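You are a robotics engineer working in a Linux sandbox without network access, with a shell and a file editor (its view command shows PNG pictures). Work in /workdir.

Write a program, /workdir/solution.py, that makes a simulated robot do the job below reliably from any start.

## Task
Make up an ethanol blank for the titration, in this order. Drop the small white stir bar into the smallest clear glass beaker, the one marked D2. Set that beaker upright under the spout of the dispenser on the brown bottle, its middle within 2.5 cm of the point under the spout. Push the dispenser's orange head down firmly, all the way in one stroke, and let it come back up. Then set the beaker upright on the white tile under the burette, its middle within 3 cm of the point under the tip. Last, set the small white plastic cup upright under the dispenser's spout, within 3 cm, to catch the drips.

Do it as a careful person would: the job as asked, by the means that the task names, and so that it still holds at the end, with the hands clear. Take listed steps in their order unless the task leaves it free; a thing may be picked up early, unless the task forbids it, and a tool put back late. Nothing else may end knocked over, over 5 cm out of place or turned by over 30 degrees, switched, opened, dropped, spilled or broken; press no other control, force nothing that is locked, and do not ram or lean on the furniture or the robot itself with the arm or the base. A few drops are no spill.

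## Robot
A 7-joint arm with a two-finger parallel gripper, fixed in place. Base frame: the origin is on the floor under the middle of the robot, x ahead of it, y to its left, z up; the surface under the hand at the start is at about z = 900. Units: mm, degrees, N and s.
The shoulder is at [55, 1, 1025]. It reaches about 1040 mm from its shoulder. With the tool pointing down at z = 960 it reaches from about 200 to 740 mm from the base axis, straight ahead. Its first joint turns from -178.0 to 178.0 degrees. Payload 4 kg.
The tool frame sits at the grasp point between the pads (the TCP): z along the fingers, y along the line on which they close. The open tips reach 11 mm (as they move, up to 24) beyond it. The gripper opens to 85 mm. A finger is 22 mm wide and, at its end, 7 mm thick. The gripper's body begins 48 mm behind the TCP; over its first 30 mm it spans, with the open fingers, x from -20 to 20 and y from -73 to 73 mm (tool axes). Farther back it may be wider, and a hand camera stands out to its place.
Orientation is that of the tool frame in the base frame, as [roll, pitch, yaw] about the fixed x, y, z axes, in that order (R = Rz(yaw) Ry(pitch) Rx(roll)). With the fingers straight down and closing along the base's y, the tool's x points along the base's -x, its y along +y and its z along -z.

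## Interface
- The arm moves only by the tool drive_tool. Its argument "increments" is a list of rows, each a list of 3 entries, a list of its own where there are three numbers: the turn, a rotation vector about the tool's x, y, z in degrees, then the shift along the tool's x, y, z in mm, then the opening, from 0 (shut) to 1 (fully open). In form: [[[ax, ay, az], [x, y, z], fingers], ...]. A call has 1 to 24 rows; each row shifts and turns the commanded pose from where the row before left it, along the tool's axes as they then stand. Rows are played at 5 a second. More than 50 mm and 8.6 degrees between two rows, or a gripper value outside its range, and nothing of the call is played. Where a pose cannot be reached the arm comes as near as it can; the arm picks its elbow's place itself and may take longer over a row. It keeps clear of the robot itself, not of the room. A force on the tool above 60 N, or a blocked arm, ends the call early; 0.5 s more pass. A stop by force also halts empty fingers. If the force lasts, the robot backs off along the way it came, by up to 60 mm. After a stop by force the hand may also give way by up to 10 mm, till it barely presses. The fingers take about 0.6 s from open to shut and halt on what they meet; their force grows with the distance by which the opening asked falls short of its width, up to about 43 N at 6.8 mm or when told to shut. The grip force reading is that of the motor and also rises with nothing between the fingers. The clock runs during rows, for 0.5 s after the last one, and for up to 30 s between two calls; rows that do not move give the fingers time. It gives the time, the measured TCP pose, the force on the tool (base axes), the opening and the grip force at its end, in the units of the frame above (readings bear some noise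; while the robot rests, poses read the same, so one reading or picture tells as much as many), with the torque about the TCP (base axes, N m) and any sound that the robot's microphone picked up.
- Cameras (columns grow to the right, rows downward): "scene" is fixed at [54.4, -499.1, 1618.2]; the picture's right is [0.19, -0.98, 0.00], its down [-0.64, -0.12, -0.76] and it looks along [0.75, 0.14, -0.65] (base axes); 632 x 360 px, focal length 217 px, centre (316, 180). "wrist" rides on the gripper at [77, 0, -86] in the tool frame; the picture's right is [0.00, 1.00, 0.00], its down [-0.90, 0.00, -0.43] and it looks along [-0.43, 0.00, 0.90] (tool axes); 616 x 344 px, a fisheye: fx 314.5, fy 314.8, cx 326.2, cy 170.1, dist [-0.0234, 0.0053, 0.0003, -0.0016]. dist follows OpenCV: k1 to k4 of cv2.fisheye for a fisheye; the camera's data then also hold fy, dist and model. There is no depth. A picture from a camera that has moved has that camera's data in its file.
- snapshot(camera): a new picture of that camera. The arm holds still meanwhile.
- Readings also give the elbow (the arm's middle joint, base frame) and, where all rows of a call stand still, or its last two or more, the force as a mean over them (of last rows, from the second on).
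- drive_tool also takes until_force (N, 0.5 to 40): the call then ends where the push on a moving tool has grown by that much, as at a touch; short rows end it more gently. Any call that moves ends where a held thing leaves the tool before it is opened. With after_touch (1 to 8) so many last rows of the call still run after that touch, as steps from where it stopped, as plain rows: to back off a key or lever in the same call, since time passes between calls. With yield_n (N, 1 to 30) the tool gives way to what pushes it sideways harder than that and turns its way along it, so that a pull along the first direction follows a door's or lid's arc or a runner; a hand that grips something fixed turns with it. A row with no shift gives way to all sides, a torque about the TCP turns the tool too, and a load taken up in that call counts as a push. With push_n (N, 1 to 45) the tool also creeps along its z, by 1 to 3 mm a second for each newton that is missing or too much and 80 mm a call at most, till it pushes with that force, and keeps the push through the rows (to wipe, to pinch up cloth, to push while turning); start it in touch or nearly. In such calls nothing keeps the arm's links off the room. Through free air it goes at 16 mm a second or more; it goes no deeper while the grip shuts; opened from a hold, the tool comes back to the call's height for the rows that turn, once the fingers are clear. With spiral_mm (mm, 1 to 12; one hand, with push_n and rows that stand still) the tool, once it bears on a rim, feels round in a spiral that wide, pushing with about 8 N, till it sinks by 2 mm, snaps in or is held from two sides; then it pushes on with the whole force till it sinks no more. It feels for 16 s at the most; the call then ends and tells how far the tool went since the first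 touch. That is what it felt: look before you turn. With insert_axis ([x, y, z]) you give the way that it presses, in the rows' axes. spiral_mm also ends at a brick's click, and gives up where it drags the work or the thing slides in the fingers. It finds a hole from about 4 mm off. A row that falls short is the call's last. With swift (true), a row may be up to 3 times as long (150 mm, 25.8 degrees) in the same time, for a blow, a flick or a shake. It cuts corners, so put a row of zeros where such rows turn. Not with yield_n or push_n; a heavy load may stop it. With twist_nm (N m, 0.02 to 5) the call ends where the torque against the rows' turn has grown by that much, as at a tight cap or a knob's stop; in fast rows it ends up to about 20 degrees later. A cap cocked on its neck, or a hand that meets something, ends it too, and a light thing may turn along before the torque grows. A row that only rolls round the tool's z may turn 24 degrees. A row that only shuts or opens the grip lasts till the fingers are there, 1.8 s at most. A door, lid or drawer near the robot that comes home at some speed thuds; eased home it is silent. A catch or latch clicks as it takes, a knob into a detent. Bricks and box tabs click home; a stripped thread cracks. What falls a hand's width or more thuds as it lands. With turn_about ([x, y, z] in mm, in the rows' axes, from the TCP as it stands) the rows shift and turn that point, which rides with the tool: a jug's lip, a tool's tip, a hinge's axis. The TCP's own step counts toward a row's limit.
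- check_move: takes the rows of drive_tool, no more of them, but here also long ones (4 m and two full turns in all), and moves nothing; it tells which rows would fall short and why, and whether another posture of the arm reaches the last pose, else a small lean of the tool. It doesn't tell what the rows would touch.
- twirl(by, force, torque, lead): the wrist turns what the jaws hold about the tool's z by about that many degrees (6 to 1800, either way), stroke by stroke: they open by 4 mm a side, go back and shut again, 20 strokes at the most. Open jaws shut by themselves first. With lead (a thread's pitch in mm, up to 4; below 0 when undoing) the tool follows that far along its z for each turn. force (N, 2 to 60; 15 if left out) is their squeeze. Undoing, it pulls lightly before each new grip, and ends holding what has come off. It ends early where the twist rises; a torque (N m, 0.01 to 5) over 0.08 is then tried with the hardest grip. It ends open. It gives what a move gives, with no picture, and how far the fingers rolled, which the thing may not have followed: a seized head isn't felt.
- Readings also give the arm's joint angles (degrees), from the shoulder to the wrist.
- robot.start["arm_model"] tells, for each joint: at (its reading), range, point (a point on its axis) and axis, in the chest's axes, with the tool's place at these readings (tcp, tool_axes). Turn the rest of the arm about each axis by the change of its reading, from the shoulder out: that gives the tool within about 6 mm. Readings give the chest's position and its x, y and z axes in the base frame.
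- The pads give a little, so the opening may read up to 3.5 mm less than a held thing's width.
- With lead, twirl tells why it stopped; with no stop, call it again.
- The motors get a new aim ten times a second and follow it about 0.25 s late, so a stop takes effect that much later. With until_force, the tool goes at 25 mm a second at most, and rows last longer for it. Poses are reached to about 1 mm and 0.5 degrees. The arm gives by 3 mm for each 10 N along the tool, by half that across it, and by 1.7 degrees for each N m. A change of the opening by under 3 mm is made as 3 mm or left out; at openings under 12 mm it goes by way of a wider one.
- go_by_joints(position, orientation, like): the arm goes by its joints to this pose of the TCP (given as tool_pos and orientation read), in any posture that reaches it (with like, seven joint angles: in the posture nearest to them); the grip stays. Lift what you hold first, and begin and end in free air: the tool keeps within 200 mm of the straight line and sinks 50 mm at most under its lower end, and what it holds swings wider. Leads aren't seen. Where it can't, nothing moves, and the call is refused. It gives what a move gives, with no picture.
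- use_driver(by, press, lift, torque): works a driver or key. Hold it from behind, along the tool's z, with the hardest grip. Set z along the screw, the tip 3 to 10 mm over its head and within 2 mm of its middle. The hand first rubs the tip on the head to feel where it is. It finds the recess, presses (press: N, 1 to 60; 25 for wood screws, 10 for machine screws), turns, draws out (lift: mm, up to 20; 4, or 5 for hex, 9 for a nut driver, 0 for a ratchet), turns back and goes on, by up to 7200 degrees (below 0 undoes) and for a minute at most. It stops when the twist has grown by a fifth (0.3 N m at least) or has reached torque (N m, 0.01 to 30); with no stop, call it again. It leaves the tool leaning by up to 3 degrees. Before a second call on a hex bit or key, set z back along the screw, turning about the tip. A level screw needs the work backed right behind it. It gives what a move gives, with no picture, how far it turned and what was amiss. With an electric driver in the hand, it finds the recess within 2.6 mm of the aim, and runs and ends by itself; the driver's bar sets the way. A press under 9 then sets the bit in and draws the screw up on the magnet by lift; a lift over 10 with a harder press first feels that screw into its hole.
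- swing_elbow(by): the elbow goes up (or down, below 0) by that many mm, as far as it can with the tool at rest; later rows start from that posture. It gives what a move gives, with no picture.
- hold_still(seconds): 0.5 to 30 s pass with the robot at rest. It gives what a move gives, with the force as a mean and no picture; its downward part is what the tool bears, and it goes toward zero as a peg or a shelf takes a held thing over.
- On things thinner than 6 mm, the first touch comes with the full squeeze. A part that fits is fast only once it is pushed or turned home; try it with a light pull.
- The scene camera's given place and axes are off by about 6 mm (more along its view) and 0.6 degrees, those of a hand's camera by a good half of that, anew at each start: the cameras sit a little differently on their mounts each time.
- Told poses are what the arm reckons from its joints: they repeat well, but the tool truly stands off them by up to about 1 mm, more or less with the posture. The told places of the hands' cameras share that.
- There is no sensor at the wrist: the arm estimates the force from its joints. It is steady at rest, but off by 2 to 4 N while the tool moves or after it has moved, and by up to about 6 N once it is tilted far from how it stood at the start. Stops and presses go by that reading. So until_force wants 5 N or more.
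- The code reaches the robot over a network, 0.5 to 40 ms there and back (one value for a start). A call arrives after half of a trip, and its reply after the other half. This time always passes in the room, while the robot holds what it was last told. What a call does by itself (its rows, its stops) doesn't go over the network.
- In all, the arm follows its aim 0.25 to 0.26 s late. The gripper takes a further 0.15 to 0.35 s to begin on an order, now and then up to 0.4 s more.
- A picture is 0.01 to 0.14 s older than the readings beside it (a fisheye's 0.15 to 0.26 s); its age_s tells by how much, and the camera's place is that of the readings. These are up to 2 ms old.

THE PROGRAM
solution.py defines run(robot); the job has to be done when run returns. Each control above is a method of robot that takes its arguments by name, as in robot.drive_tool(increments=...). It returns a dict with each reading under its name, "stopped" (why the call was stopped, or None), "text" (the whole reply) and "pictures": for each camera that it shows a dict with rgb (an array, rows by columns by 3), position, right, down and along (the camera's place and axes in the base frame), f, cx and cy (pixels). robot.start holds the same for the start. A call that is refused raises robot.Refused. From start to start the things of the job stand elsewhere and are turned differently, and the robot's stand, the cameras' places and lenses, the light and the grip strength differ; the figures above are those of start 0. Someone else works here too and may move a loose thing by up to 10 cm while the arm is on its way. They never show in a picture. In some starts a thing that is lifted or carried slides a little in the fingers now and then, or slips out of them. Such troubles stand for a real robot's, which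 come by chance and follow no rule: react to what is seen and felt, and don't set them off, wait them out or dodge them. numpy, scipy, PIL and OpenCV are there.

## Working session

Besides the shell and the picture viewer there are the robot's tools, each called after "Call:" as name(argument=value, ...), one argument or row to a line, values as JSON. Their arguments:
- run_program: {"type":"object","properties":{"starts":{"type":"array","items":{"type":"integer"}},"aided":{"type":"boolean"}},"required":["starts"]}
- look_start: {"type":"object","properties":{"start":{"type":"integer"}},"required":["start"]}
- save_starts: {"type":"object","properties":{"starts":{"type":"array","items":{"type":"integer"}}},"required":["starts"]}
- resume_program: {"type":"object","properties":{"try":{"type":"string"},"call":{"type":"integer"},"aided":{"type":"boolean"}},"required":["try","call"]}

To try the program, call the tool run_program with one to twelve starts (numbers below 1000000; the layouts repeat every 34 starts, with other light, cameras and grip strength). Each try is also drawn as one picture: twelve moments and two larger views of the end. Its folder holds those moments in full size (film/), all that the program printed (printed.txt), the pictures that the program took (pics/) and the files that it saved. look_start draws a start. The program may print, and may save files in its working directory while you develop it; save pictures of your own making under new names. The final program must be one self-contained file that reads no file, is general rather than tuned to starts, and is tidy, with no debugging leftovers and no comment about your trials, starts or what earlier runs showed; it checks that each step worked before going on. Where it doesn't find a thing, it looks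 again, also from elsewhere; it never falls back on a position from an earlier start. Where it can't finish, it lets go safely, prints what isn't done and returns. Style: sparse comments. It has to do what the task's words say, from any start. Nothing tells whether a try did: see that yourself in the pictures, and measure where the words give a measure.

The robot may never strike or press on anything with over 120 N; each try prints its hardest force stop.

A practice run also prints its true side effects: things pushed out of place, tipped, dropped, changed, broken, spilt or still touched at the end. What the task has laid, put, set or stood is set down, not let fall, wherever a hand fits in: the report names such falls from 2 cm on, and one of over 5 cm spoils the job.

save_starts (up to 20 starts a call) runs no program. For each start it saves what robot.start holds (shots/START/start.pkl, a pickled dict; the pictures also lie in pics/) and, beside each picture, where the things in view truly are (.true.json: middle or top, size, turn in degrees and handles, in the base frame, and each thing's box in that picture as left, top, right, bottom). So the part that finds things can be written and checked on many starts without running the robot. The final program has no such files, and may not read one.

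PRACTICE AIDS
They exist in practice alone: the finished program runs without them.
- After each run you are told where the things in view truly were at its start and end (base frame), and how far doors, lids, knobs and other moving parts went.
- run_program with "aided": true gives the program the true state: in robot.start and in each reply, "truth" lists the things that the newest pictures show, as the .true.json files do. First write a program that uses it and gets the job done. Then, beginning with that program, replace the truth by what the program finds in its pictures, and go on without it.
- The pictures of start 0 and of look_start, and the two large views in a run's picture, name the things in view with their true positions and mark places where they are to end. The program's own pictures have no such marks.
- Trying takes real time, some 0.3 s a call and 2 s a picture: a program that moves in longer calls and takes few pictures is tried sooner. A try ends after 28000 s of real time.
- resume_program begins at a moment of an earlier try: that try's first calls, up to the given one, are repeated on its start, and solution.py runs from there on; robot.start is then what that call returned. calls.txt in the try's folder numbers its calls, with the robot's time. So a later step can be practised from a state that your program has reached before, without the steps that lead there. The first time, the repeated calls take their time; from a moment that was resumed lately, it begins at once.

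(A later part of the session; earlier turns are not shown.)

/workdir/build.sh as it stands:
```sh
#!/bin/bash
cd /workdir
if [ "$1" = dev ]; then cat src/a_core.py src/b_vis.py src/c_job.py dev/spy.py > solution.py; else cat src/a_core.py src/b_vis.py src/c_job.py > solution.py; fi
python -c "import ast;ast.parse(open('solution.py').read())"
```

```bash
cd /workdir && cat src/b_vis.py
```

```text
# ---------------------------------------------------------------- pictures

def blur(image, sigma):
    return cv2.GaussianBlur(image, (0, 0), sigma)


def disc(radius):
    return cv2.getStructuringElement(cv2.MORPH_ELLIPSE, (2 * radius + 1, 2 * radius + 1))


def grow(mask, radius):
    return cv2.dilate(mask.astype(np.uint8), disc(radius)) > 0


def shrink(mask, radius):
    return cv2.erode(mask.astype(np.uint8), disc(radius)) > 0


class View:
    """A picture of the hand's fisheye, balanced so that the bench is white, and its edges."""

    def __init__(self, picture, fingers):
        self.eye = np.array(picture["position"], np.float32)
        self.axes = np.array([picture[key] for key in ("right", "down", "along")], np.float32)
        self.focal = np.array([picture["f"], picture.get("fy", picture["f"])], np.float32)
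        self.centre = np.array([picture["cx"], picture["cy"]], np.float32)
        self.dist = [float(k) for k in picture["dist"]]
        rgb = np.asarray(picture["rgb"], np.float32)
        grey = rgb.mean(2)
        plain = (np.ptp(rgb, axis=2) < 0.2 * grey) & (grey > 60) & (rgb.max(2) < 252)
        white = np.median(rgb[plain & (grey >= np.percentile(grey[plain], 60))], axis=0)
        red, green, blue = np.moveaxis(np.log(blur(rgb, 0.8) / white + 0.15), 2, 0)
        self.light = (red + green + blue) / 3
        self.teal = blur((green + blue) / 2 - red, 0.8)
        self.yellow = blur((red + green) / 2 - blue, 0.8)
        self.orange = (red - green > 0.3) & (green - blue > 0.12) & (red > -0.45)

        hand = np.zeros(grey.shape, np.uint8)
        for *point, radius in fingers:
            size = radius * self.focal[0] / np.linalg.norm(point - self.eye)
            cv2.circle(hand, np.round(self.project(np.array(point))).astype(int), int(1.3 * size + 12), 1, -1)
        hand = shrink(grow((hand > 0) & (self.light < -0.45), 9), 9)
        rows, columns = np.indices(grey.shape)
        lens = np.hypot(columns - self.centre[0], rows - self.centre[1]) < 1.03 * self.focal[0]
        self.valid = lens & ~grow(hand, 5)

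        dx, dy = (cv2.Sobel(np.dstack([self.light, self.teal, self.yellow]), cv2.CV_32F, *order) / 8
                  for order in ((1, 0), (0, 1)))
        along = (dx * dx - dy * dy).sum(2) + 2j * (dx * dy).sum(2)
        self.slope = np.sqrt(np.abs(along))
        self.noise = max(float(np.median(self.slope[self.valid & (self.light > -0.2)])), 0.002)
        normal = 2000 * np.sqrt(along)
        thin = cv2.Canny(normal.real.astype(np.int16), normal.imag.astype(np.int16),
                         4000 * self.noise, 6000 * self.noise, L2gradient=True) > 0
        field = along / (self.slope ** 2 + (3 * self.noise) ** 2) * (thin & self.valid)
        field = np.dstack([field.real, field.imag]).astype(np.float32)
        self.edges = {}
        for sigma in (1.2, 3.0):
            smooth = blur(field, sigma) * sigma * 2.5
            self.edges[sigma] = smooth / np.maximum(np.linalg.norm(smooth, axis=2, keepdims=True), 1)
        self.ridges = cv2.morphologyEx(self.light, cv2.MORPH_TOPHAT, disc(13))

    def plain(self):
        """Wide, even, colourless areas: bare bench, or a wall behind."""
        rough = (self.slope > max(4.5 * self.noise, 0.014)) | (self.light < -0.6) | ~self.valid
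        rough |= (np.abs(self.teal) > 0.09) | (np.abs(self.yellow) > 0.09)
        rough |= np.linalg.norm(self.edges[1.2], axis=2) > 0.45
        depth = cv2.distanceTransform((~rough).astype(np.uint8), cv2.DIST_L2, 3)
        labels, _ = ndimage.label(depth > 10)
        return grow(np.isin(labels, np.unique(labels[depth > 24])), 9) & ~rough

    def project(self, points):
        x, y, z = np.moveaxis((np.asarray(points, np.float32) - self.eye) @ self.axes.T, -1, 0)
        radius = np.sqrt(x * x + y * y) + 1e-6
        angle = np.minimum(np.arctan2(radius, z), 1.4)
        square = angle * angle
        k1, k2, k3, k4 = self.dist
        scale = angle * (1 + square * (k1 + square * (k2 + square * (k3 + square * k4)))) / radius
        return np.stack([x * scale, y * scale], -1) * self.focal + self.centre

    def ray(self, pixel):
        bent = np.array([[(pixel - self.centre) / self.focal]], float)
        return unit(np.append(cv2.fisheye.undistortPoints(bent, np.eye(3), np.array(self.dist)), 1) @ self.axes)

    def turned(self, rotation, pivot):
        """The same picture, as if the whole scene had been turned about the pivot."""
        other = copy.copy(self)
        other.eye = (pivot + rotation.apply(self.eye - pivot)).astype(np.float32)
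        other.axes = rotation.apply(self.axes).astype(np.float32)
        return other

    @staticmethod
    def read(image, pixels):
        """The image's values at the pixels; zero outside it."""
        flat = np.clip(pixels, -9, 9999).astype(np.float32).reshape(-1, 2)
        padded = np.concatenate([flat, np.zeros((-len(flat) % 1024, 2), np.float32)]).reshape(-1, 1024, 2)
        values = cv2.remap(image.astype(np.float32, copy=False), padded, None, cv2.INTER_LINEAR)
        return values.reshape(-1, *image.shape[2:])[:len(flat)].reshape(pixels.shape[:-1] + image.shape[2:])

    def at(self, image, points):
        return self.read(image, self.project(points))

    def traces(self, points, tangents, sigma):
        """How well edges run along the tangents at the points, and where that can be seen."""
        pixels = self.project(points)
        u, v = np.moveaxis(self.project(points + tangents) - pixels, -1, 0)
        field = self.read(self.edges[sigma], pixels)
        match = (field[..., 0] * (v * v - u * u) - field[..., 1] * 2 * u * v) / (u * u + v * v + 1e-9)
        return match, self.read(self.valid, pixels)


def mounting_error(views, position, frame):
    """How far the hand camera stands off its told place, judged by the open pads' corners."""
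    view = views[-1]
    dark = shrink(grow(np.percentile([v.light for v in views], 70, axis=0) < -0.55, 1), 1)
    corners = position + np.array([[(-11, y, 7.8), (11, y, 7.8)] for y in (-43.2, 43.2)]) @ frame.T
    seen = []
    for (column, row), inner in zip(view.project(corners[:, 1]).astype(int), (np.max, np.min)):
        rows, columns = np.nonzero(dark[row - 35:row + 75, column - 45:column + 45])
        if not len(rows):
            return np.zeros(3)
        seen.append((inner(columns) + column - 45, rows.min() + row - 35))

    def misfit(error):
        pixels = view.project(corners - error @ view.axes)
        return np.append(np.column_stack([pixels[:, 0, 0], pixels[:, 1, 1]]) - seen, error / 4)

    slopes = np.column_stack([(misfit(step) - misfit(-step)) / 2 for step in np.eye(3)])
    error = np.linalg.lstsq(slopes, -misfit(np.zeros(3)))[0]
    return error if np.linalg.norm(error) < 12 else np.zeros(3)


# ---------------------------------------------------------------- loose things
# A place is (x, y, z, turn): the middle of the thing's foot, and the bar's direction.

class Vessel:
    step, turns, enough, surely = 6, (0,), 0.5, 0.04

    def __init__(self, name, foot, rim, height, glass, hold, lean, width):
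        self.name, self.foot, self.rim, self.height, self.glass = name, foot, rim, height, glass
        self.hold, self.lean, self.width = hold, lean, width

    def fills(self, opening):
        return abs(opening - self.width) < 5

    def spheres(self, frame):
        """The hand with the vessel upright in it."""
        body = [(*((height - self.hold) * UP @ frame), 31) for height in (18, self.height - 15)]
        return np.vstack([hand_spheres(self.width), body])

    def outline(self, eyes):
        """Points, tangents and weights of rim, foot and sides, for eyes in the vessel's own frame."""
        taper = (self.rim - self.foot) / self.height
        limit = (self.foot + taper * eyes[:, 2]) / (np.hypot(eyes[:, 0], eyes[:, 1]) + 1e-6)
        side = np.degrees(np.arccos(np.clip(limit, -1, 1)))[:, None]
        ring, rise = np.arange(-172.5, 180, 15), np.linspace(0.15, 0.85, 6)
        angles = np.hstack([np.tile(ring, (len(eyes), 2)), side.repeat(6, 1), -side.repeat(6, 1)])
        out = heading((bearing(eyes, (0, 0))[:, None] + angles).astype(np.float32))
        heights = self.height * np.concatenate([np.ones(24), np.zeros(24), rise, rise])[:, None]
        points = out * (self.foot + taper * heights) + UP * heights
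        tangents = np.hstack([out[:, :48, [1, 0, 2]] * [-1, 1, 0], UP + taper * out[:, 48:]])
        front, through = np.abs(ring) < side, 0.25 * self.glass
        weights = np.hstack([np.where(front | (eyes[:, 2:] > self.height), 1, through),
                             np.where(front, 0.8, through),
                             np.clip(1.3 - 1.5 * limit, 0, 1.2)[:, None].repeat(12, 1)])
        return points, tangents, weights / weights.sum(1, keepdims=True), out[:, :24]

    def likely(self, view, points):
        return view.at(grow(view.valid, 15), points + UP * self.height) > 0

    def rate(self, view, places, sigma):
        points, tangents, weights, out = self.outline(view.eye - places[:, :3])
        points = points + places[:, None, :3]
        match, seen = view.traces(points, tangents, sigma)
        cover = (weights * seen).sum(1)
        shape = (weights * seen * match).sum(1) / (cover + 0.03)
        tint, rim = view.teal if self.glass else view.yellow, points[:, :24]
        inset = 0.5 if self.glass else 3
        contrast = np.clip(view.at(tint, rim - inset * out) - view.at(tint, rim + 7 * out), -0.06, 0.06)
        contrast = (contrast * seen[:, :24]).sum(1) / (seen[:, :24].sum(1) + 1)
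        from_above = np.clip((view.eye[2] - places[:, 2] - self.height - 40) / 60, 0, 1)
        colour = np.clip(0.6 + 0.4 * contrast / (0.018 if self.glass else 0.03), 0.3, 1)
        return shape * (1 - from_above * (1 - colour)), cover


class Toppled:
    """A vessel on its side; its place is the point under its middle, and the way its mouth faces."""
    step, turns, enough, surely = 6, tuple(range(0, 360, 20)), 0.45, 0.3

    def __init__(self, vessel):
        self.vessel, self.height = vessel, vessel.foot + vessel.rim
        self.tilt = np.degrees(np.arctan2(vessel.height, vessel.rim - vessel.foot))

    def likely(self, view, points):
        return view.at(view.valid, points + UP * self.height / 2) > 0

    def rate(self, view, places, sigma):
        middles = places[:, :3] + UP * self.height / 2
        rating, cover = np.zeros((2, len(places)))
        for turn in np.unique(places[:, 3]):
            same = places[:, 3] == turn
            raising = Rotation.from_rotvec(self.tilt * np.cross(heading(turn), UP), degrees=True)
            feet = raising.apply(middles[same]) - UP * self.vessel.height / 2
            rating[same], cover[same] = self.vessel.rate(view.turned(raising, np.zeros(3)), feet, sigma)
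        ring = heading(np.arange(0, 360, 30.0)) @ view.axes
        inner, outer = (view.at(view.yellow, middles[:, None] + radius * ring) for radius in (15, 42))
        return rating * np.clip(0.5 + (inner.min(1) - np.median(outer, 1)) / 0.05, 0, 1), cover


class Bar:
    name, height, width = "stir bar", 10, 9.5
    step, turns, enough, surely = 3, tuple(range(0, 180, 15)), 0.5, 0.24

    def fills(self, opening):
        return abs(opening - self.width) < 1.5

    def likely(self, view, points):
        centres = points + UP * self.height / 2
        return (view.at(view.ridges * view.valid, centres) > 0.03) & (view.at(view.light, centres) > -0.5)

    def rate(self, view, places, sigma):
        centres, along = places[:, :3] + UP * self.height / 2, heading(places[:, 3])
        across = unit(np.cross(along, view.eye - centres))

        def spots(lengths, widths):
            a, b = (x.ravel()[:, None] for x in np.meshgrid(lengths, widths))
            return centres[:, None] + a * along[:, None] + b * across[:, None]

        stations = np.linspace(-13, 13, 5)
        pixels, flanks = view.project(spots(stations, (-8, 0, 8))), spots(stations, (-4.7, 4.7))
        left, core, right = view.read(view.light, pixels).reshape(-1, 3, 5).swapaxes(0, 1)
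        beyond = view.at(view.light, spots((-22.5, 22.5), (-6, 0, 6)))
        ridge = np.clip(np.minimum(core - left, core - right) / 0.07, -1, 1).mean(1)
        ended = np.clip((core.mean(1) - beyond.max(1)) / 0.06, 0, 1)
        sides, seen = view.traces(flanks, along[:, None], sigma)
        caps, _ = view.traces(spots((-17.3, 17.3), (-1.5, 1.5)), across[:, None], sigma)
        shape = 0.35 * ridge + 0.2 * ended + 0.3 * sides.mean(1) + 0.15 * caps.mean(1)

        # The rim of a dish looks much the same, but its edges run on past both ends.
        onward = view.at(view.slope, spots((-25.5, 25.5), spread(14, 2))).reshape(len(places), -1, 2).max(1).min(1)
        short = np.clip(1.2 - 0.6 * onward / (view.at(view.slope, flanks).mean(1) + view.noise), 0.3, 1)
        around = view.at(view.light, spots((-25, 0, 25), (-17, 17)))
        plain = np.clip(1.5 - np.median(np.abs(around - core.mean(1, keepdims=True) + 0.08), 1) / 0.3, 0, 1)
        white = np.clip(0.85 + 1.5 * core.mean(1), 0, 1) * np.clip(1.3 - np.ptp(core, axis=1) / 0.5, 0, 1)
        white *= np.clip(1.6 - np.abs(view.read(view.yellow, pixels[:, 5:10])).mean(1) / 0.08, 0, 1)
        return shape * short * plain * white * (seen.min(1) > 0.5), seen.mean(1) ** 2


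BEAKER = Vessel("beaker", foot=26.0, rim=26.5, height=71.0, glass=True, hold=45, lean=50, width=53)
CUP = Vessel("cup", foot=19.8, rim=26.3, height=44.8, glass=False, hold=29, lean=45, width=50)
TOPPLED_CUP = Toppled(CUP)
BAR = Bar()


def refine(thing, view, place, span=7.5):
    """The best place near this one in one picture, with its rating and how much of it shows."""
    for reach, step, twist, sigma in ((span, 2.5, 8, 3.0), (3, 1.5, 4, 1.2), (0.7, 0.7, 2, 1.2)):
        turns = (-twist, 0, twist) if len(thing.turns) > 1 else (0,)
        places = place + lattice(spread(reach, step), spread(reach, step), (0,), turns)
        rating, cover = thing.rate(view, places, sigma)
        best = np.argmax(rating * np.sqrt(cover))
        place = places[best]
    return place, rating[best], cover[best]


def fit(thing, views, place):
    """How much these pictures speak for the thing standing near this place, and where just."""
    places, ratings, covers = map(np.array, zip(*(refine(thing, view, place) for view in views)))
    support = covers * np.maximum(ratings - thing.enough, -0.12)
    weights = np.maximum(support, 1e-6) / [np.sum((view.eye - place[:3]) ** 2) for view in views]
    return support.sum(), np.average(places, 0, weights)


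def search(thing, views, middle, span, allowed=None):
    """Places of the thing on the surface round `middle`, best first, each with its support."""
    offsets = spread(span, thing.step)
    cells = middle + lattice(offsets, offsets, (0,))
    inside = (apart(cells, middle) <= span) & (allowed(cells) if allowed else True)
    votes, turn, top = np.zeros((3, len(cells)), np.float32)
    for view in views:
        index = np.flatnonzero(inside & thing.likely(view, cells))
        vote = np.zeros(len(cells), np.float32)
        for degrees in thing.turns if len(index) else ():
            rating, cover = thing.rate(view, np.column_stack([cells[index], np.full(len(index), degrees)]), 3.0)
            vote[index] = np.maximum(vote[index], cover * np.maximum(rating - 0.2, 0))
            turn[vote > top] = degrees
            top = np.maximum(top, vote)
        votes += cv2.dilate(vote.reshape(len(offsets), -1), disc(7 // thing.step)).ravel()
    votes += top / 4
    found = []
    for _ in range(10 if span > 200 else 4):
        best = np.argmax(votes)
        if votes[best] <= 0:
            break
        votes[apart(cells, cells[best]) < 18] = 0
        found.append(fit(thing, views, np.append(cells[best], turn[best])))
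    return sorted(found, key=lambda item: -item[0])


def find_toppled_cup(views, around):
    """Its outline is nearly square, so every direction is tried at the likeliest places."""
    support, place = max((fit(TOPPLED_CUP, views, np.append(rough[:3], turn))
                          for _, rough in search(TOPPLED_CUP, views, np.append(around[:2], BENCH), 200)[:3]
                          for turn in TOPPLED_CUP.turns), key=first, default=(0, None))
    return place if support > TOPPLED_CUP.surely else None


def bar_inside(view, beaker):
    """Whether a white patch as thick as the stir bar, however that lies, shows in the beaker."""
    scale = view.focal[0] / np.linalg.norm(view.eye - beaker[:3])
    solid = cv2.morphologyEx(view.light, cv2.MORPH_OPEN, disc(round(3.3 * scale)))
    patches = cv2.morphologyEx(solid, cv2.MORPH_TOPHAT, disc(round(8 * scale)))
    floor = lattice(spread(16, 2), spread(16, 2), (10,))
    return view.at(patches, beaker[:3] + floor[apart(floor, (0, 0)) <= 16]).max() > 0.09


def stayed(vessel, view, place, levels):
    """The vessel's place, if it shows better where it was than anywhere round about."""
    near, rating, _ = max((refine(vessel, view, np.append(place[:2], (level, 0))) for level in levels),
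                          key=lambda fit: fit[1])
    rivals = [refine(vessel, view, other) for _, other in search(vessel, [view], near[:3], 110)]
    to_beat = max([0.35] + [rival for other, rival, cover in rivals if cover > 0.7 and apart(other, near) > 15])
    return near if rating > to_beat - 0.02 else None


def pose_in_hand(vessel, view, grasp):
    """How far the held vessel has sunk in the fingers and, if it tapers, swung about their line."""
    ahead = heading(bearing(grasp) + grasp[3])
    shifts = lattice(spread(18, 3), np.arange(-42, 22, 3))
    places = np.zeros((len(shifts), 4))
    places[:, :3] = backed(grasp, -3)[:3] + shifts[:, :1] * ahead + (shifts[:, 1:] - vessel.hold) * UP
    fits = []
    for tilt in (0,) if vessel.glass else range(-60, 61, 6):
        rotation = Rotation.from_rotvec(tilt * np.cross(UP, ahead), degrees=True)
        rating, cover = vessel.rate(view.turned(rotation, grasp[:3]), places, 3.0)
        moved = (np.abs(shifts).max(1) > 6) | (abs(tilt) > 6)
        score = rating * np.sqrt(cover) - 0.04 * moved - abs(tilt) / 1000
        fits.append((score.max(), -shifts[np.argmax(score), 1], tilt))
    return max(fits)[1:]


# ---------------------------------------------------------------- fixtures

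def orange_rays(view):
    """The view, ray and angular size of each orange patch that shows whole."""
    mask = grow(shrink(view.orange & view.valid, 2), 2)
    _, _, boxes, middles = cv2.connectedComponentsWithStats(mask.astype(np.uint8))
    return [(view, view.ray(middle), np.sqrt(area) / view.focal[0])
            for (left, top, width, height, area), middle in zip(boxes[1:], middles[1:])
            if area > 150 and min(left, top, mask.shape[1] - left - width, mask.shape[0] - top - height) > 0]


def find_head(views):
    """Middle of the dispenser's orange head, where the rays to it from several pictures meet."""
    rays = [ray for view in views for ray in orange_rays(view)]

    def meet(group):
        across = [np.eye(3) - np.outer(ray, ray) for _, ray, _ in group]
        return np.linalg.lstsq(sum(across), sum(a @ view.eye for a, (view, _, _) in zip(across, group)))[0]

    def agreeing(point):
        return [(view, ray, size) for view, ray, size in rays
                if np.linalg.norm(np.cross(point - view.eye, ray)) < 14 and 28 < size * (point - view.eye) @ ray < 65]

    points = [meet(pair) for pair in combinations(rays, 2) if pair[0][0] is not pair[1][0]]
    group = max((agreeing(point) for point in points if point[2] > BENCH + 200), key=len, default=[])
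    return meet(group) if len(group) > 1 else None


def find_spout(views, head):
    """The point of the bench under the spout, a white tube that arcs out from below the head."""
    knots = np.array([(40, -78), (100, -70), (120, -77), (131, -88), (135, -105), (135, -133)], float)
    curve = np.column_stack([np.interp(np.linspace(0, 1, 24), (0, 0.45, 0.6, 0.7, 0.8, 1), k) for k in knots.T])
    shapes = lattice(np.arange(0, 360, 1.0), np.arange(0.8, 1.21, 0.02), (-6, -3, 0, 3, 6))
    out = heading(shapes[:, 0]) * shapes[:, 1:2]
    points = head + out[:, None] * curve[:, :1] + UP * (curve[:, 1] + shapes[:, 2:])[..., None]
    tangents = unit(np.gradient(points, axis=1))
    scores = []
    for view in views:
        if view.at(view.valid, head - 80 * UP) > 0.5:
            aside = 7 * unit(np.cross(tangents, points - view.eye))
            core, left, right = (view.at(view.light, points + side * aside) for side in (0, -1, 1))
            ridge = np.clip((core - np.maximum(left, right)) / 0.12, 0, 1) * (core > -0.3)
            scores.append((ridge * view.at(view.valid, points)).mean(1))
    if len(scores) < 2:
        return None
    score = np.sort(scores, 0)[-3:].mean(0) - np.abs(shapes[:, 1] - 1)
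    best = np.argmax(score)
    return np.append(head[:2] + out[best, :2] * curve[-1, 0], BENCH) if score[best] > 0.45 else None


def find_burette(views):
    """The point of the bench under the burette, an upright blue line."""
    heights = np.linspace(265, 400, 10)[:, None] * UP
    tints = [cv2.morphologyEx(np.clip(-view.yellow, 0, 0.3) * view.valid, cv2.MORPH_TOPHAT, disc(16))
             for view in views]
    middle = np.array([400.0, 0.0, BENCH])
    for span, step in ((800, 8), (16, 1)):
        cells = middle + lattice(spread(span, step), spread(span, step), (0,))
        votes = np.sort([np.sort(view.at(blur(tint, 1 + step / 2), cells[:, None] + heights), 1)[:, 3:8].mean(1)
                         for view, tint in zip(views, tints)], 0)
        best = np.argmax(votes[:-1].sum(0) + votes[-2])
        middle = cells[best]
    return middle if votes[-2, best] > 0.07 else None


class Ground:
    """The bench and what stands on it: whatever is left where no picture shows a plain surface behind."""
    CELL, LAYER, CORNER, SHAPE = 5, 10, np.array([-500.0, -950.0]), (300, 380)

    def __init__(self, views):
        self.cells = self.CORNER + self.CELL * np.stack(np.indices(self.SHAPE), -1)
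        masks = [view.plain().astype(np.float32) for view in views]

        def free(points, height):
            points = np.column_stack([points, np.full(len(points), BENCH + height)])
            return np.max([view.at(mask, points) for view, mask in zip(views, masks)], 0) > 0.5

        labels, _ = ndimage.label(free(self.cells.reshape(-1, 2), 0).reshape(self.SHAPE))
        areas = np.bincount(labels[(apart(self.cells, SHOULDER) < 600) & (labels > 0)], minlength=1)
        if areas.max() < 2000:
            raise Failed("the bench is not to be seen")
        self.bench = self.hull(labels == np.argmax(areas))
        self.insets = self.CELL * (ndimage.distance_transform_edt(self.bench)
                                   - ndimage.distance_transform_edt(~self.bench))
        self.heights = np.zeros(self.SHAPE)
        blocked = shrink(self.bench, 2) & (labels == 0)
        for height in range(self.LAYER, 301, self.LAYER):
            self.heights[blocked] = height
            if blocked.any():
                blocked[blocked] = ~free(self.cells[blocked], height)
        self.gaps = None

    def hull(self, mask):
        corners = cv2.convexHull(cv2.findNonZero(mask.astype(np.uint8)))
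        return cv2.fillConvexPoly(np.zeros(self.SHAPE, np.uint8), corners, 1) > 0

    def settle(self, known):
        """Leave out flat things and the known ones (point, radius), and wall in what was not seen."""
        taken = np.any([apart(self.cells, point) < radius for point, radius in known], 0)
        heights = ndimage.grey_opening(np.where(taken, 0, self.heights), footprint=disc(2))
        heights[~grow(heights > 70, 4)] = 0
        heights[~grow(self.hull(self.bench | taken | (apart(self.cells, SHOULDER) < 400)), 7)] = np.inf
        self.heights = heights
        empty = heights[..., None] <= self.LAYER * np.arange(45)
        self.gaps = ndimage.distance_transform_edt(empty, (self.CELL, self.CELL, self.LAYER)).astype(np.float32)

    def gap(self, points):
        index = (points - [*self.CORNER, BENCH]) / [self.CELL, self.CELL, self.LAYER]
        return ndimage.map_coordinates(self.gaps, np.moveaxis(index, -1, 0), order=1, mode="nearest")

    def inset(self, points):
        """How far the points lie in from the edge of the bench."""
        index = (points[..., :2] - self.CORNER) / self.CELL
        return ndimage.map_coordinates(self.insets, np.moveaxis(index, -1, 0), order=1, mode="nearest")
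```

```bash
cd /workdir && cat src/c_job.py
```

```text
# ---------------------------------------------------------------- the job

class Job:
    SWEEPS = ((320, 1215, -5, (-75, -52, -30, -8, 14, 36, 58)),
              (310, 1215, -32, (58, 40, 20, 0, -25, -50, -75)),
              (370, 1300, -66, (-80, -55, -30, -5, 20, 45)))
    CARRY, APPROACH = 25, 85

    def __init__(self, robot):
        self.arm, self.room = Arm(robot), Room()
        self.places, self.guesses, self.failed_picks = {}, {}, []
        self.head = self.spot = self.tile = self.mounting = self.held = None
        self.sunk = self.tilt = 0

    # -------- moving and looking

    def spheres(self):
        if isinstance(self.held, Vessel):
            return self.held.spheres(self.arm.frame)
        return hand_spheres(self.arm.width)

    def travel(self, goal, step=30):
        """Go to the pose round everything known, unwinding the arm first; says whether the hand got there."""
        if self.arm.wound and goal is not HOME and self.travel(HOME):
            self.arm.unfold()
        path, lack = self.room.route(self.arm.pose, goal, self.spheres(), laden=self.held is not None)
        return lack == 0 and not self.arm.follow(path, step)

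    def withdraw(self):
        """Draw the open hand away from whatever stands between or beside its fingers."""
        pose, hand = self.arm.pose, hand_spheres(self.arm.width)
        goals = [shifted(backed(pose, back * self.APPROACH), up * self.APPROACH * UP)
                 for back, up in ((1, 0), (0.6, 0.5), (0, 0.8))]
        self.arm.line(min(goals, key=lambda goal: self.room.judge(np.linspace(pose, goal, 7)[1:], hand)[0]), 12)

    def look(self):
        picture = self.arm.picture()
        fingers = hand_spheres(self.arm.width)[:34]
        fingers[:, :3] = self.arm.position + fingers[:, :3] @ self.arm.frame.T
        view = View(picture, fingers)
        if self.mounting is not None:
            view.eye += self.mounting @ view.axes
        return view

    def look_at(self, point, avoid, slants=(0, 15, 30, 45)):
        """A picture of the point from a roomy place that is not near the eyes to avoid."""
        options = []
        for turn, slant, distance in product(range(-90, 91, 30), slants, (220, 290)):
            direction = bearing(point) + turn
            eye = point + distance * (np.cos(np.radians(slant)) * UP - np.sin(np.radians(slant)) * heading(direction))
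            frame = axes(facing(eye, direction + 180, -slant - 19))
            pose = facing(eye - frame @ [77, 0, -86], direction + 180, -slant - 19)
            cramped, gap = self.room.judge([pose], self.spheres())
            if gap > 10 and all(np.linalg.norm(eye - other) > 70 for other in avoid):
                options.append((cramped + abs(turn) / 60 + slant / 20 + distance / 70, pose, eye))
        for _, pose, eye in sorted(options, key=first)[:4]:
            if self.travel(pose):
                avoid.append(eye)
                break
        return self.look()

    def sweep(self, radius, height, lean, bearings):
        poses = [np.array([*(SHOULDER + radius * heading(degrees))[:2], height, 180, lean]) for degrees in bearings]
        if not self.travel(poses[0]) and self.arm.position[2] < height - 30:
            raise Failed("the hand cannot get up to look round")
        views = [self.look()]
        for pose in poses[1:]:
            self.arm.line(pose, 35)
            views.append(self.look())
        return views

    def survey(self, aside=0):
        """Look over the whole bench; chart it and note where the loose things seem to be."""
        near, middle, far = (self.sweep(radius, height, lean, np.add(bearings, aside))
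                             for radius, height, lean, bearings in self.SWEEPS)
        views = near + middle + far
        if self.mounting is None:
            self.mounting = mounting_error(views, self.arm.position, self.arm.frame)
            for view in views:
                view.eye += self.mounting @ view.axes
        if self.head is None:
            self.head = find_head(far)
        if self.spot is None and self.head is not None:
            self.spot = find_spout(far, self.head)
        if self.tile is None:
            self.tile = find_burette(far)
        if self.spot is None or self.tile is None:
            return False
        self.note_fixtures()
        ground = Ground(views)
        known = [(self.head, 110), (self.spot, 40), (self.tile, 60)]
        for thing in (BEAKER, CUP, BAR):
            found = search(thing, near + middle, np.append(SHOULDER[:2], BENCH), 740,
                           lambda cells: (ground.inset(cells) > -12) & (apart(cells, self.head) > 85))
            self.guesses[thing] = [place for support, place in found[:4] if support > (-0.2 if thing is BAR else 0)]
            if thing is not BAR and self.guesses[thing]:
                self.note(thing, self.guesses[thing][0])
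                known.append((self.places[thing], thing.rim + 12))
        ground.settle(known)
        self.room.ground = ground
        return True

    def note_fixtures(self):
        (x, y, z), spot, tile = self.head, self.spot[:2], self.tile[:2]
        self.room.solids.update({
            "bottle": [(x, y, 67, BENCH, z - 105), (x, y, 27, BENCH, z + 15)],
            "spout": [(*spot, 7, z - 140, z - 80)] + [(*(spot + ((x, y) - spot) * s), 22, z - 88, z - 64)
                                                       for s in (0.15, 0.4, 0.65)],
            "burette": [(*tile, 6, 1085, 1125), (*tile, 42, 1120, 1155), (*tile, 18, 1120, 1800),
                        (*tile, 45, 1320, 1400)]})

    def note(self, thing, place):
        self.places[thing] = place
        if thing is not BAR:
            self.room.solids[thing] = [(*place[:2], thing.rim + 1, BENCH, place[2] + thing.height + 1)]

    def levels(self, point):
        return (BENCH, BENCH + TILE) if apart(point, self.tile) < 230 else (BENCH,)

    def spot_in(self, view, thing, around, span):
        """Where the picture plainly shows the thing within the span, or None."""
        found = [(support + 0.2 * ((level > BENCH) == (apart(place, self.tile) < 90)), place)
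                 for level in self.levels(around)
                 for support, place in search(thing, [view], np.append(around[:2], level), span)[:1]
                 if support > thing.surely]
        return max(found, key=first, default=(0, None))[1]

    def sight(self, thing, guess, rescues=3):
        """Look for the thing near the guess, from up to three sides; a cup that has toppled is stood up."""
        eyes, views = [], []
        for _ in range(3):
            views.append(self.look_at(guess[:3] + thing.height / 2 * UP, eyes))
            place = self.spot_in(views[-1], thing, guess, 135)
            if place is not None:
                self.note(thing, place)
                if apart(place, guess) < 35:
                    return place
                guess, eyes = place, []
        toppled = find_toppled_cup(views, guess) if thing is CUP and rescues else None
        if toppled is None:
            return None
        self.stand_cup_up(toppled)
        return self.sight(thing, self.places[thing], rescues - 1)

    def find(self, thing):
        """The thing's place, as seen from close by just now."""
        for aside in (None, -10, -5):
            if aside is not None:
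                self.survey(aside)
            guesses = [self.places[thing]] if aside is None and thing in self.places else self.guesses[thing]
            for guess in guesses:
                place = self.sight(thing, guess)
                if place is not None:
                    return place
        raise Failed(f"the {thing.name} is not to be found" + ("" if thing is BAR else " standing upright"))

    def check_neighbours(self, thing, start, end):
        """Look anew at each other vessel near this stretch, since someone may have moved it."""
        way = np.linspace(start[:2], end[:2], 12)
        for other in (BEAKER, CUP):
            if other is not thing and other in self.places and apart(way, self.places[other]).min() < 240:
                self.find(other)

    # -------- stir bar

    def bar_grasp(self, place):
        options = []
        for flip, skew in product((0, 180), range(-45, 46, 15)):
            opening = 30 + abs(skew) ** 2 / 130
            pose = facing(place[:3] + (tip_reach(0) + 1.5) * UP, place[3] + flip + skew, 0)
            cramped, gap = self.room.judge(np.linspace(pose, backed(pose, 75), 8), hand_spheres(opening))
            options.append((cramped + (skew / 14) ** 2 + abs(pose[3] - 180) / 100, gap, opening, pose))
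        return min(options, key=first)[1:]

    def pick_bar(self, place):
        gap, opening, grasp = self.bar_grasp(place)
        if gap < 4 and self.make_room(place, BAR):
            return False
        self.arm.grip(opening)
        if not self.travel(backed(grasp, 75)):
            return False
        place = self.spot_in(self.look(), BAR, place, 15)
        if place is None:
            return False
        grasp = shifted(grasp, np.append(place[:2] - grasp[:2], 0))
        self.arm.line(backed(grasp, 15), 15)
        self.arm.line(grasp, 4, until_force=12)
        if BAR.fills(self.arm.grip(0)):
            self.held = BAR
        else:
            self.arm.grip(opening)
        self.arm.line(backed(grasp, 100), 15)
        return self.held is BAR

    def lower_bar(self):
        """Bring the held bar just inside the beaker's rim; says whether it got there."""
        for _ in range(4):
            place = self.places[BEAKER]
            mouth = place[:3] + (BEAKER.height + tip_reach(0) - 13) * UP
            options = [np.array([*mouth, swing, 0]) for swing in range(30, 331, 10)]
            pose = min(options, key=lambda pose: abs(pose[3] - self.arm.pose[3]) / 100 + self.room.judge(
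                np.linspace(pose, backed(pose, 55), 6), hand_spheres(16), BEAKER)[0])
            if not self.travel(backed(pose, 55), 20) or not BAR.fills(self.arm.width):
                return False
            seen = self.spot_in(self.look(), BEAKER, place, 15)
            if seen is None:
                self.find(BEAKER)
                continue
            self.note(BEAKER, seen)
            pose = shifted(pose, np.append(seen[:2] - place[:2], 0))
            if self.arm.line(backed(pose, 22), 10) or not BAR.fills(self.arm.width):
                return False
            self.arm.line(pose, 3, until_force=6)
            return True
        return False

    def put_bar_back(self):
        grasp = self.bar_grasp(self.places[BAR])[2]
        self.travel(backed(grasp, 75), 20)
        self.arm.line(shifted(self.arm.pose, (grasp[2] - self.arm.position[2]) * UP), 5, rows=24, until_force=8)
        self.held = None
        self.arm.grip(25)
        self.withdraw()

    def bar_is_in(self):
        """Whether it shows there from two sides, as a lamp's reflection would not."""
        eyes, sightings = [], 0
        for _ in range(4):
            view = self.look_at(self.places[BEAKER][:3] + 10 * UP, eyes, slants=(0, 10, 20))
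            beaker = self.spot_in(view, BEAKER, self.places[BEAKER], 135)
            if beaker is not None:
                self.note(BEAKER, beaker)
                sightings += bar_inside(view, beaker)
            if sightings == 2:
                return True
        return False

    def drop_bar(self):
        self.find(BEAKER)
        for _ in range(7):
            place = self.find(BAR)
            self.check_neighbours(BAR, place, place)
            if apart(place, self.places[BEAKER]) < 18:
                return
            if not self.pick_bar(place):
                continue
            inside = self.lower_bar()
            if not inside and self.arm.width > 3:
                self.put_bar_back()
                continue
            self.held = None
            self.places[BAR] = np.append(self.arm.position[:2], (BENCH, 0))
            self.arm.grip(16)
            self.arm.line(shifted(self.arm.pose, max(1050 - self.arm.position[2], 5) * UP), 12)
            self.arm.grip(FULL)
            if apart(self.arm.position, self.places[BEAKER]) < 60 and self.bar_is_in():
                return
        raise Failed("the stir bar does not get into the beaker")

    # -------- vessels

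    def grasps(self, vessel, place, lean):
        """Ways to hold the vessel at this place, each with how cramped it is."""
        options = []
        for direction in range(0, 360, 10):
            pose = backed(facing(place[:3] + vessel.hold * UP, direction, lean), 3)
            swept = [*np.linspace(pose, backed(pose, self.APPROACH), 7), shifted(pose, self.CARRY * UP)]
            options.append((self.room.judge(swept, hand_spheres(FULL), vessel)[0], pose))
        return options

    def ease(self, vessel, place, lean):
        return min(cramped for cramped, _ in self.grasps(vessel, place, lean))

    def plan_move(self, vessel, place, target, lean):
        """The grasp, and the level path at carrying height that ends over the target."""
        picks, puts = self.grasps(vessel, place, lean), self.grasps(vessel, target, lean)
        picks = [(cost + 5 * sum(np.abs(pick - failed).max() < 25 for failed in self.failed_picks), pick)
                 for cost, pick in picks]
        laden = vessel.spheres(axes(picks[0][1]))
        pairs = [(a + b + abs(pick[3] - put[3]) / 40, pick, put) for (a, pick), (b, put) in product(picks, puts)]
        plans = []
        for cost, pick, put in sorted(pairs, key=first):
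            if any(abs(pick[3] - path[0, 3]) + abs(put[3] - path[-1, 3]) < 35 for _, _, path in plans):
                continue
            height = max(pick[2], put[2]) + self.CARRY
            ends = [shifted(pose, (height - pose[2]) * UP) for pose in (pick, put)]
            path, lack = self.room.route(*ends, laden, vessel, laden=True, level=True)
            margins = self.room.margins(path, laden, vessel, laden=True).min(0)
            plans.append((cost + crowding(margins) + 100 * lack, pick, path))
            if margins.min() > 15 or len(plans) == 6:
                break
        return min(plans, key=first)[1:]

    def slid(self):
        """Look at the vessel in the hand, and say what is amiss with it, if anything."""
        self.sunk = self.tilt = 0
        if not self.held.fills(self.arm.width):
            return "lost"
        self.sunk, self.tilt = pose_in_hand(self.held, self.look(), self.arm.pose)
        return "slid" if abs(self.sunk) > 9 or abs(self.tilt) > 20 else None

    def carry(self, path):
        """Take the held vessel along the path till it slides, though not to stop at the tile's edge."""
        trouble = self.arm.line(path[0], 8) or self.slid() or self.arm.follow(path, 12, rows=5, watch=self.slid)
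        if trouble == "slid" and 20 < apart(self.arm.position, self.tile) < 190:
            rest = path[np.argmin(apart(path, self.arm.position)):] + np.append(max(self.sunk, 0) * UP, (0, 0))
            self.arm.follow(np.vstack([self.arm.pose, rest]), 12, rows=24)
            self.slid()

    def release(self):
        """Set the held vessel down where it is, upright, and draw the hand away."""
        vessel = self.held
        surface = BENCH + TILE * (apart(self.arm.position, self.tile) < 60)
        for _ in range(2):
            if abs(self.tilt) > 20:
                self.right(self.tilt)
                self.slid()
        for force in (6, 10):
            height = self.arm.position[2] - (surface + vessel.hold + self.sunk)
            if vessel.fills(self.arm.width) and (force == 6 or height > 10):
                self.arm.line(shifted(self.arm.pose, -(max(height, 0) + 14) * UP), 3, rows=24, until_force=force)
        self.held, self.sunk, self.tilt = None, 0, 0
        self.arm.grip(FULL)
        self.note(vessel, np.append(self.arm.position[:2], (surface, 0)))
        self.withdraw()

    def right(self, tilt):
        """Lean the hand so that the vessel, swung by this angle, hangs upright again."""
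        pose, options = self.arm.pose, []
        ahead = heading(bearing(pose) + pose[3])
        for back, share in product((0, 30, 60, 90), (1, 0.7, 0.4)):
            moved = shifted(pose, -back * ahead)
            leant = np.append(moved[:4], np.clip(pose[4] - share * tilt, min(pose[4], 0), 58))
            swept = np.vstack([np.linspace(pose, moved, 4), np.linspace(moved, leant, 5)])
            cramped, gap = self.room.judge(swept, self.spheres(), self.held)
            options.append((cramped + back / 20 + 30 * (1 - share) + 100 * (gap < 2), swept))
        self.arm.follow(min(options, key=first)[1], 8)

    def close_on(self, vessel, pick):
        if self.arm.line(pick, 10) or not vessel.fills(self.arm.grip(vessel.width - 8.5)):
            self.arm.grip(FULL)
            self.withdraw()
            return False
        self.held = vessel
        return True

    def take(self, vessel, pick):
        """Close the hand on the vessel, if it still stands where it was seen; says whether it is held."""
        place, approach = self.places[vessel], backed(pick, self.APPROACH)
        self.arm.grip(FULL)
        if not self.travel(approach) or (self.arm.wound and not self.travel(approach)):
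            return False
        seen = stayed(vessel, self.look(), place, self.levels(place))
        if seen is None:
            return False
        offset, across = (seen - place)[:3], axes(pick)[:, 1]
        return self.close_on(vessel, shifted(pick, across * (offset @ across) + UP * offset[2]))

    def transfer(self, vessel, target, lean):
        """One go at picking the vessel up and setting it down on the target."""
        pick, path = self.plan_move(vessel, self.places[vessel], target, lean)
        if self.take(vessel, pick):
            self.carry(path)
            self.release()
        else:
            self.failed_picks.append(pick)

    def stand_cup_up(self, place):
        """Take the toppled cup across its middle from the side of its mouth, raise it and set it down."""
        self.note(CUP, place)
        hold = place[:3] + TOPPLED_CUP.height / 2 * UP + (CUP.hold + 3 - CUP.height / 2) * heading(place[3])
        options = []
        for flip, raised, leans in ((0, 47, (-35, -20)), (180, -62, (20, 6))):
            puts = self.grasps(CUP, place, raised)
            for lean, skew in product(leans, (-12, 0, 12)):
                pick = backed(facing(hold, place[3] + flip + skew, lean), 6)
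                swept = np.linspace(pick, backed(pick, self.APPROACH), 7)
                cramped, gap = self.room.judge(swept, hand_spheres(FULL), CUP)
                cramped += (abs(skew) + abs(lean - leans[0])) / 4 + flip / 60
                options += [(cramped + cost + abs(pick[3] - put[3]) / 40, pick, put) for cost, put in puts if gap > 2]
        if not options:
            raise Failed("the cup has toppled where the hand cannot take it")
        _, pick, put = min(options, key=first)
        ends = [shifted(pose, self.CARRY * UP) for pose in (pick, put)]
        path, lack = self.room.route(*ends, CUP.spheres(axes(put)), CUP, laden=True, level=True)
        self.arm.grip(FULL)
        if lack == 0 and self.travel(backed(pick, self.APPROACH)) and self.close_on(CUP, pick):
            self.arm.follow(np.vstack([self.arm.pose, path]), 10)
            self.slid()
            self.release()

    def set_aside(self, vessel, *keep_free):
        """Shift the vessel to a roomy spot near by, with the hand as steep as its present place calls for."""
        here, ground = self.places[vessel], self.room.ground
        spots = np.append(here[:2], BENCH) + lattice(spread(225, 15), spread(225, 15), (0,))
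        gaps = [ground.gap(spots + 30 * UP), 2 * ground.inset(spots), apart(spots, self.tile) - 110,
                apart(spots, SHOULDER) - 150, *(apart(spots, point) - 20 for point in (self.spot, *keep_free))]
        gaps += [column_gaps(spots[:, None] + 30 * UP, 0, columns)
                 for name, columns in self.room.solids.items() if name is not vessel]
        roominess = np.minimum(np.min(gaps, 0), 110) - apart(spots, here) / 8
        spot = min(spots[np.argsort(-roominess)[:6]], key=lambda spot: self.ease(vessel, spot, vessel.lean))
        lean = min((vessel.lean, 30, 15, 0), key=lambda lean: self.ease(vessel, here, lean) - lean / 10)
        self.transfer(vessel, spot, lean)

    def make_room(self, place, thing):
        """Set aside a vessel that stands too near the place for the hand to take or put the thing there."""
        for other in (BEAKER, CUP):
            if other is not thing and other in self.places and apart(self.places[other], place) < 85:
                self.set_aside(other, place)
                self.find(other)
                return True
        return False

    def move(self, vessel, target, tolerance):
        """Stand the vessel on the target, and see that it stands there."""
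        for _ in range(12):
            place = self.find(vessel)
            if apart(place, target) < tolerance:
                return
            self.check_neighbours(vessel, place, target)
            if self.make_room(target, vessel):
                continue
            cramped = self.ease(vessel, place, vessel.lean)
            if cramped > 25 and min(self.ease(vessel, place, lean) for lean in (0, 15, 30)) < cramped - 10:
                self.set_aside(vessel)
            else:
                self.transfer(vessel, target, vessel.lean)
        raise Failed(f"the {vessel.name} does not get to its place")

    # -------- dispenser

    def head_is_up(self):
        eyes = []
        for _ in range(3):
            view = self.look_at(self.head, eyes, slants=(50, 60))
            if any(np.linalg.norm(np.cross(self.head - view.eye, ray)) < 10 for _, ray, _ in orange_rays(view)):
                return True
        return False

    def dispense(self):
        if not self.head_is_up():
            raise Failed("the dispenser's head is not where it was seen")
        self.arm.grip(0)
        options = [facing(self.head + 60 * UP - 9 * heading(bearing(self.head) + turn),
                          bearing(self.head) + turn + 180, -45) for turn in range(-45, 46, 15)]
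        above = min(options, key=lambda pose: abs(pose[3] - 180) / 30 + self.room.judge(
            np.linspace(pose, shifted(pose, -50 * UP), 4), hand_spheres(0), "bottle")[0])
        if not self.travel(shifted(above, 20 * UP)) or self.arm.line(above, 8):
            raise Failed("the hand cannot get over the dispenser's head")
        unloaded = self.arm.upward_force
        self.arm.shift(-14.5 * UP, 5)
        depth, push = above[2] - self.arm.position[2], self.arm.upward_force - unloaded
        self.arm.shift(9 * UP, 10)
        self.arm.grip(FULL)
        if push < 10 or not 36 < depth < 60:
            raise Failed("the dispenser's head did not go down by a whole stroke")
        if not self.head_is_up():
            raise Failed("the dispenser's head did not come back up")

    # -------- all of it

    def prepare(self):
        self.arm.unfold()
        if not any(self.survey(aside) for aside in (0, -10, -5)):
            raise Failed("the dispenser's spout or the burette is not to be found")

    def finish(self):
        self.move(BEAKER, self.tile + TILE * UP, 18)
        self.move(CUP, self.spot, 18)
        self.travel(HOME)

    def let_go(self):
        if self.held is BAR:
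            self.put_bar_back()
        elif self.held:
            self.release()


def run(robot):
    job = Job(robot)
    steps = [("look over the bench", job.prepare),
             ("drop the stir bar into the beaker", job.drop_bar),
             ("set the beaker under the spout", lambda: job.move(BEAKER, job.spot, 10)),
             ("push the dispenser's head", job.dispense),
             ("set the beaker on the tile", lambda: job.move(BEAKER, job.tile + TILE * UP, 12)),
             ("set the cup under the spout", lambda: job.move(CUP, job.spot, 12)),
             ("see that both still stand in place, and clear the hand", job.finish)]
    for index, (_, step) in enumerate(steps):
        try:
            step()
        except (Failed, robot.Refused) as reason:
            job.let_go()
            print(f"Stopped: {reason}. Not done: {'; '.join(name for name, _ in steps[index:])}.")
            return
    print("Done.")
```

```bash
cd /workdir && ./build.sh && wc -l solution.py && awk 'length>120' solution.py | wc -l && grep -n -i "truth\|open(\|pickle\|inject" solution.py; python -m pyflakes solution.py 2>&1 | head; cp -r src dev/src_bak_028
```

```text
1257 solution.py
0
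python3.13: No module named pyflakes
```

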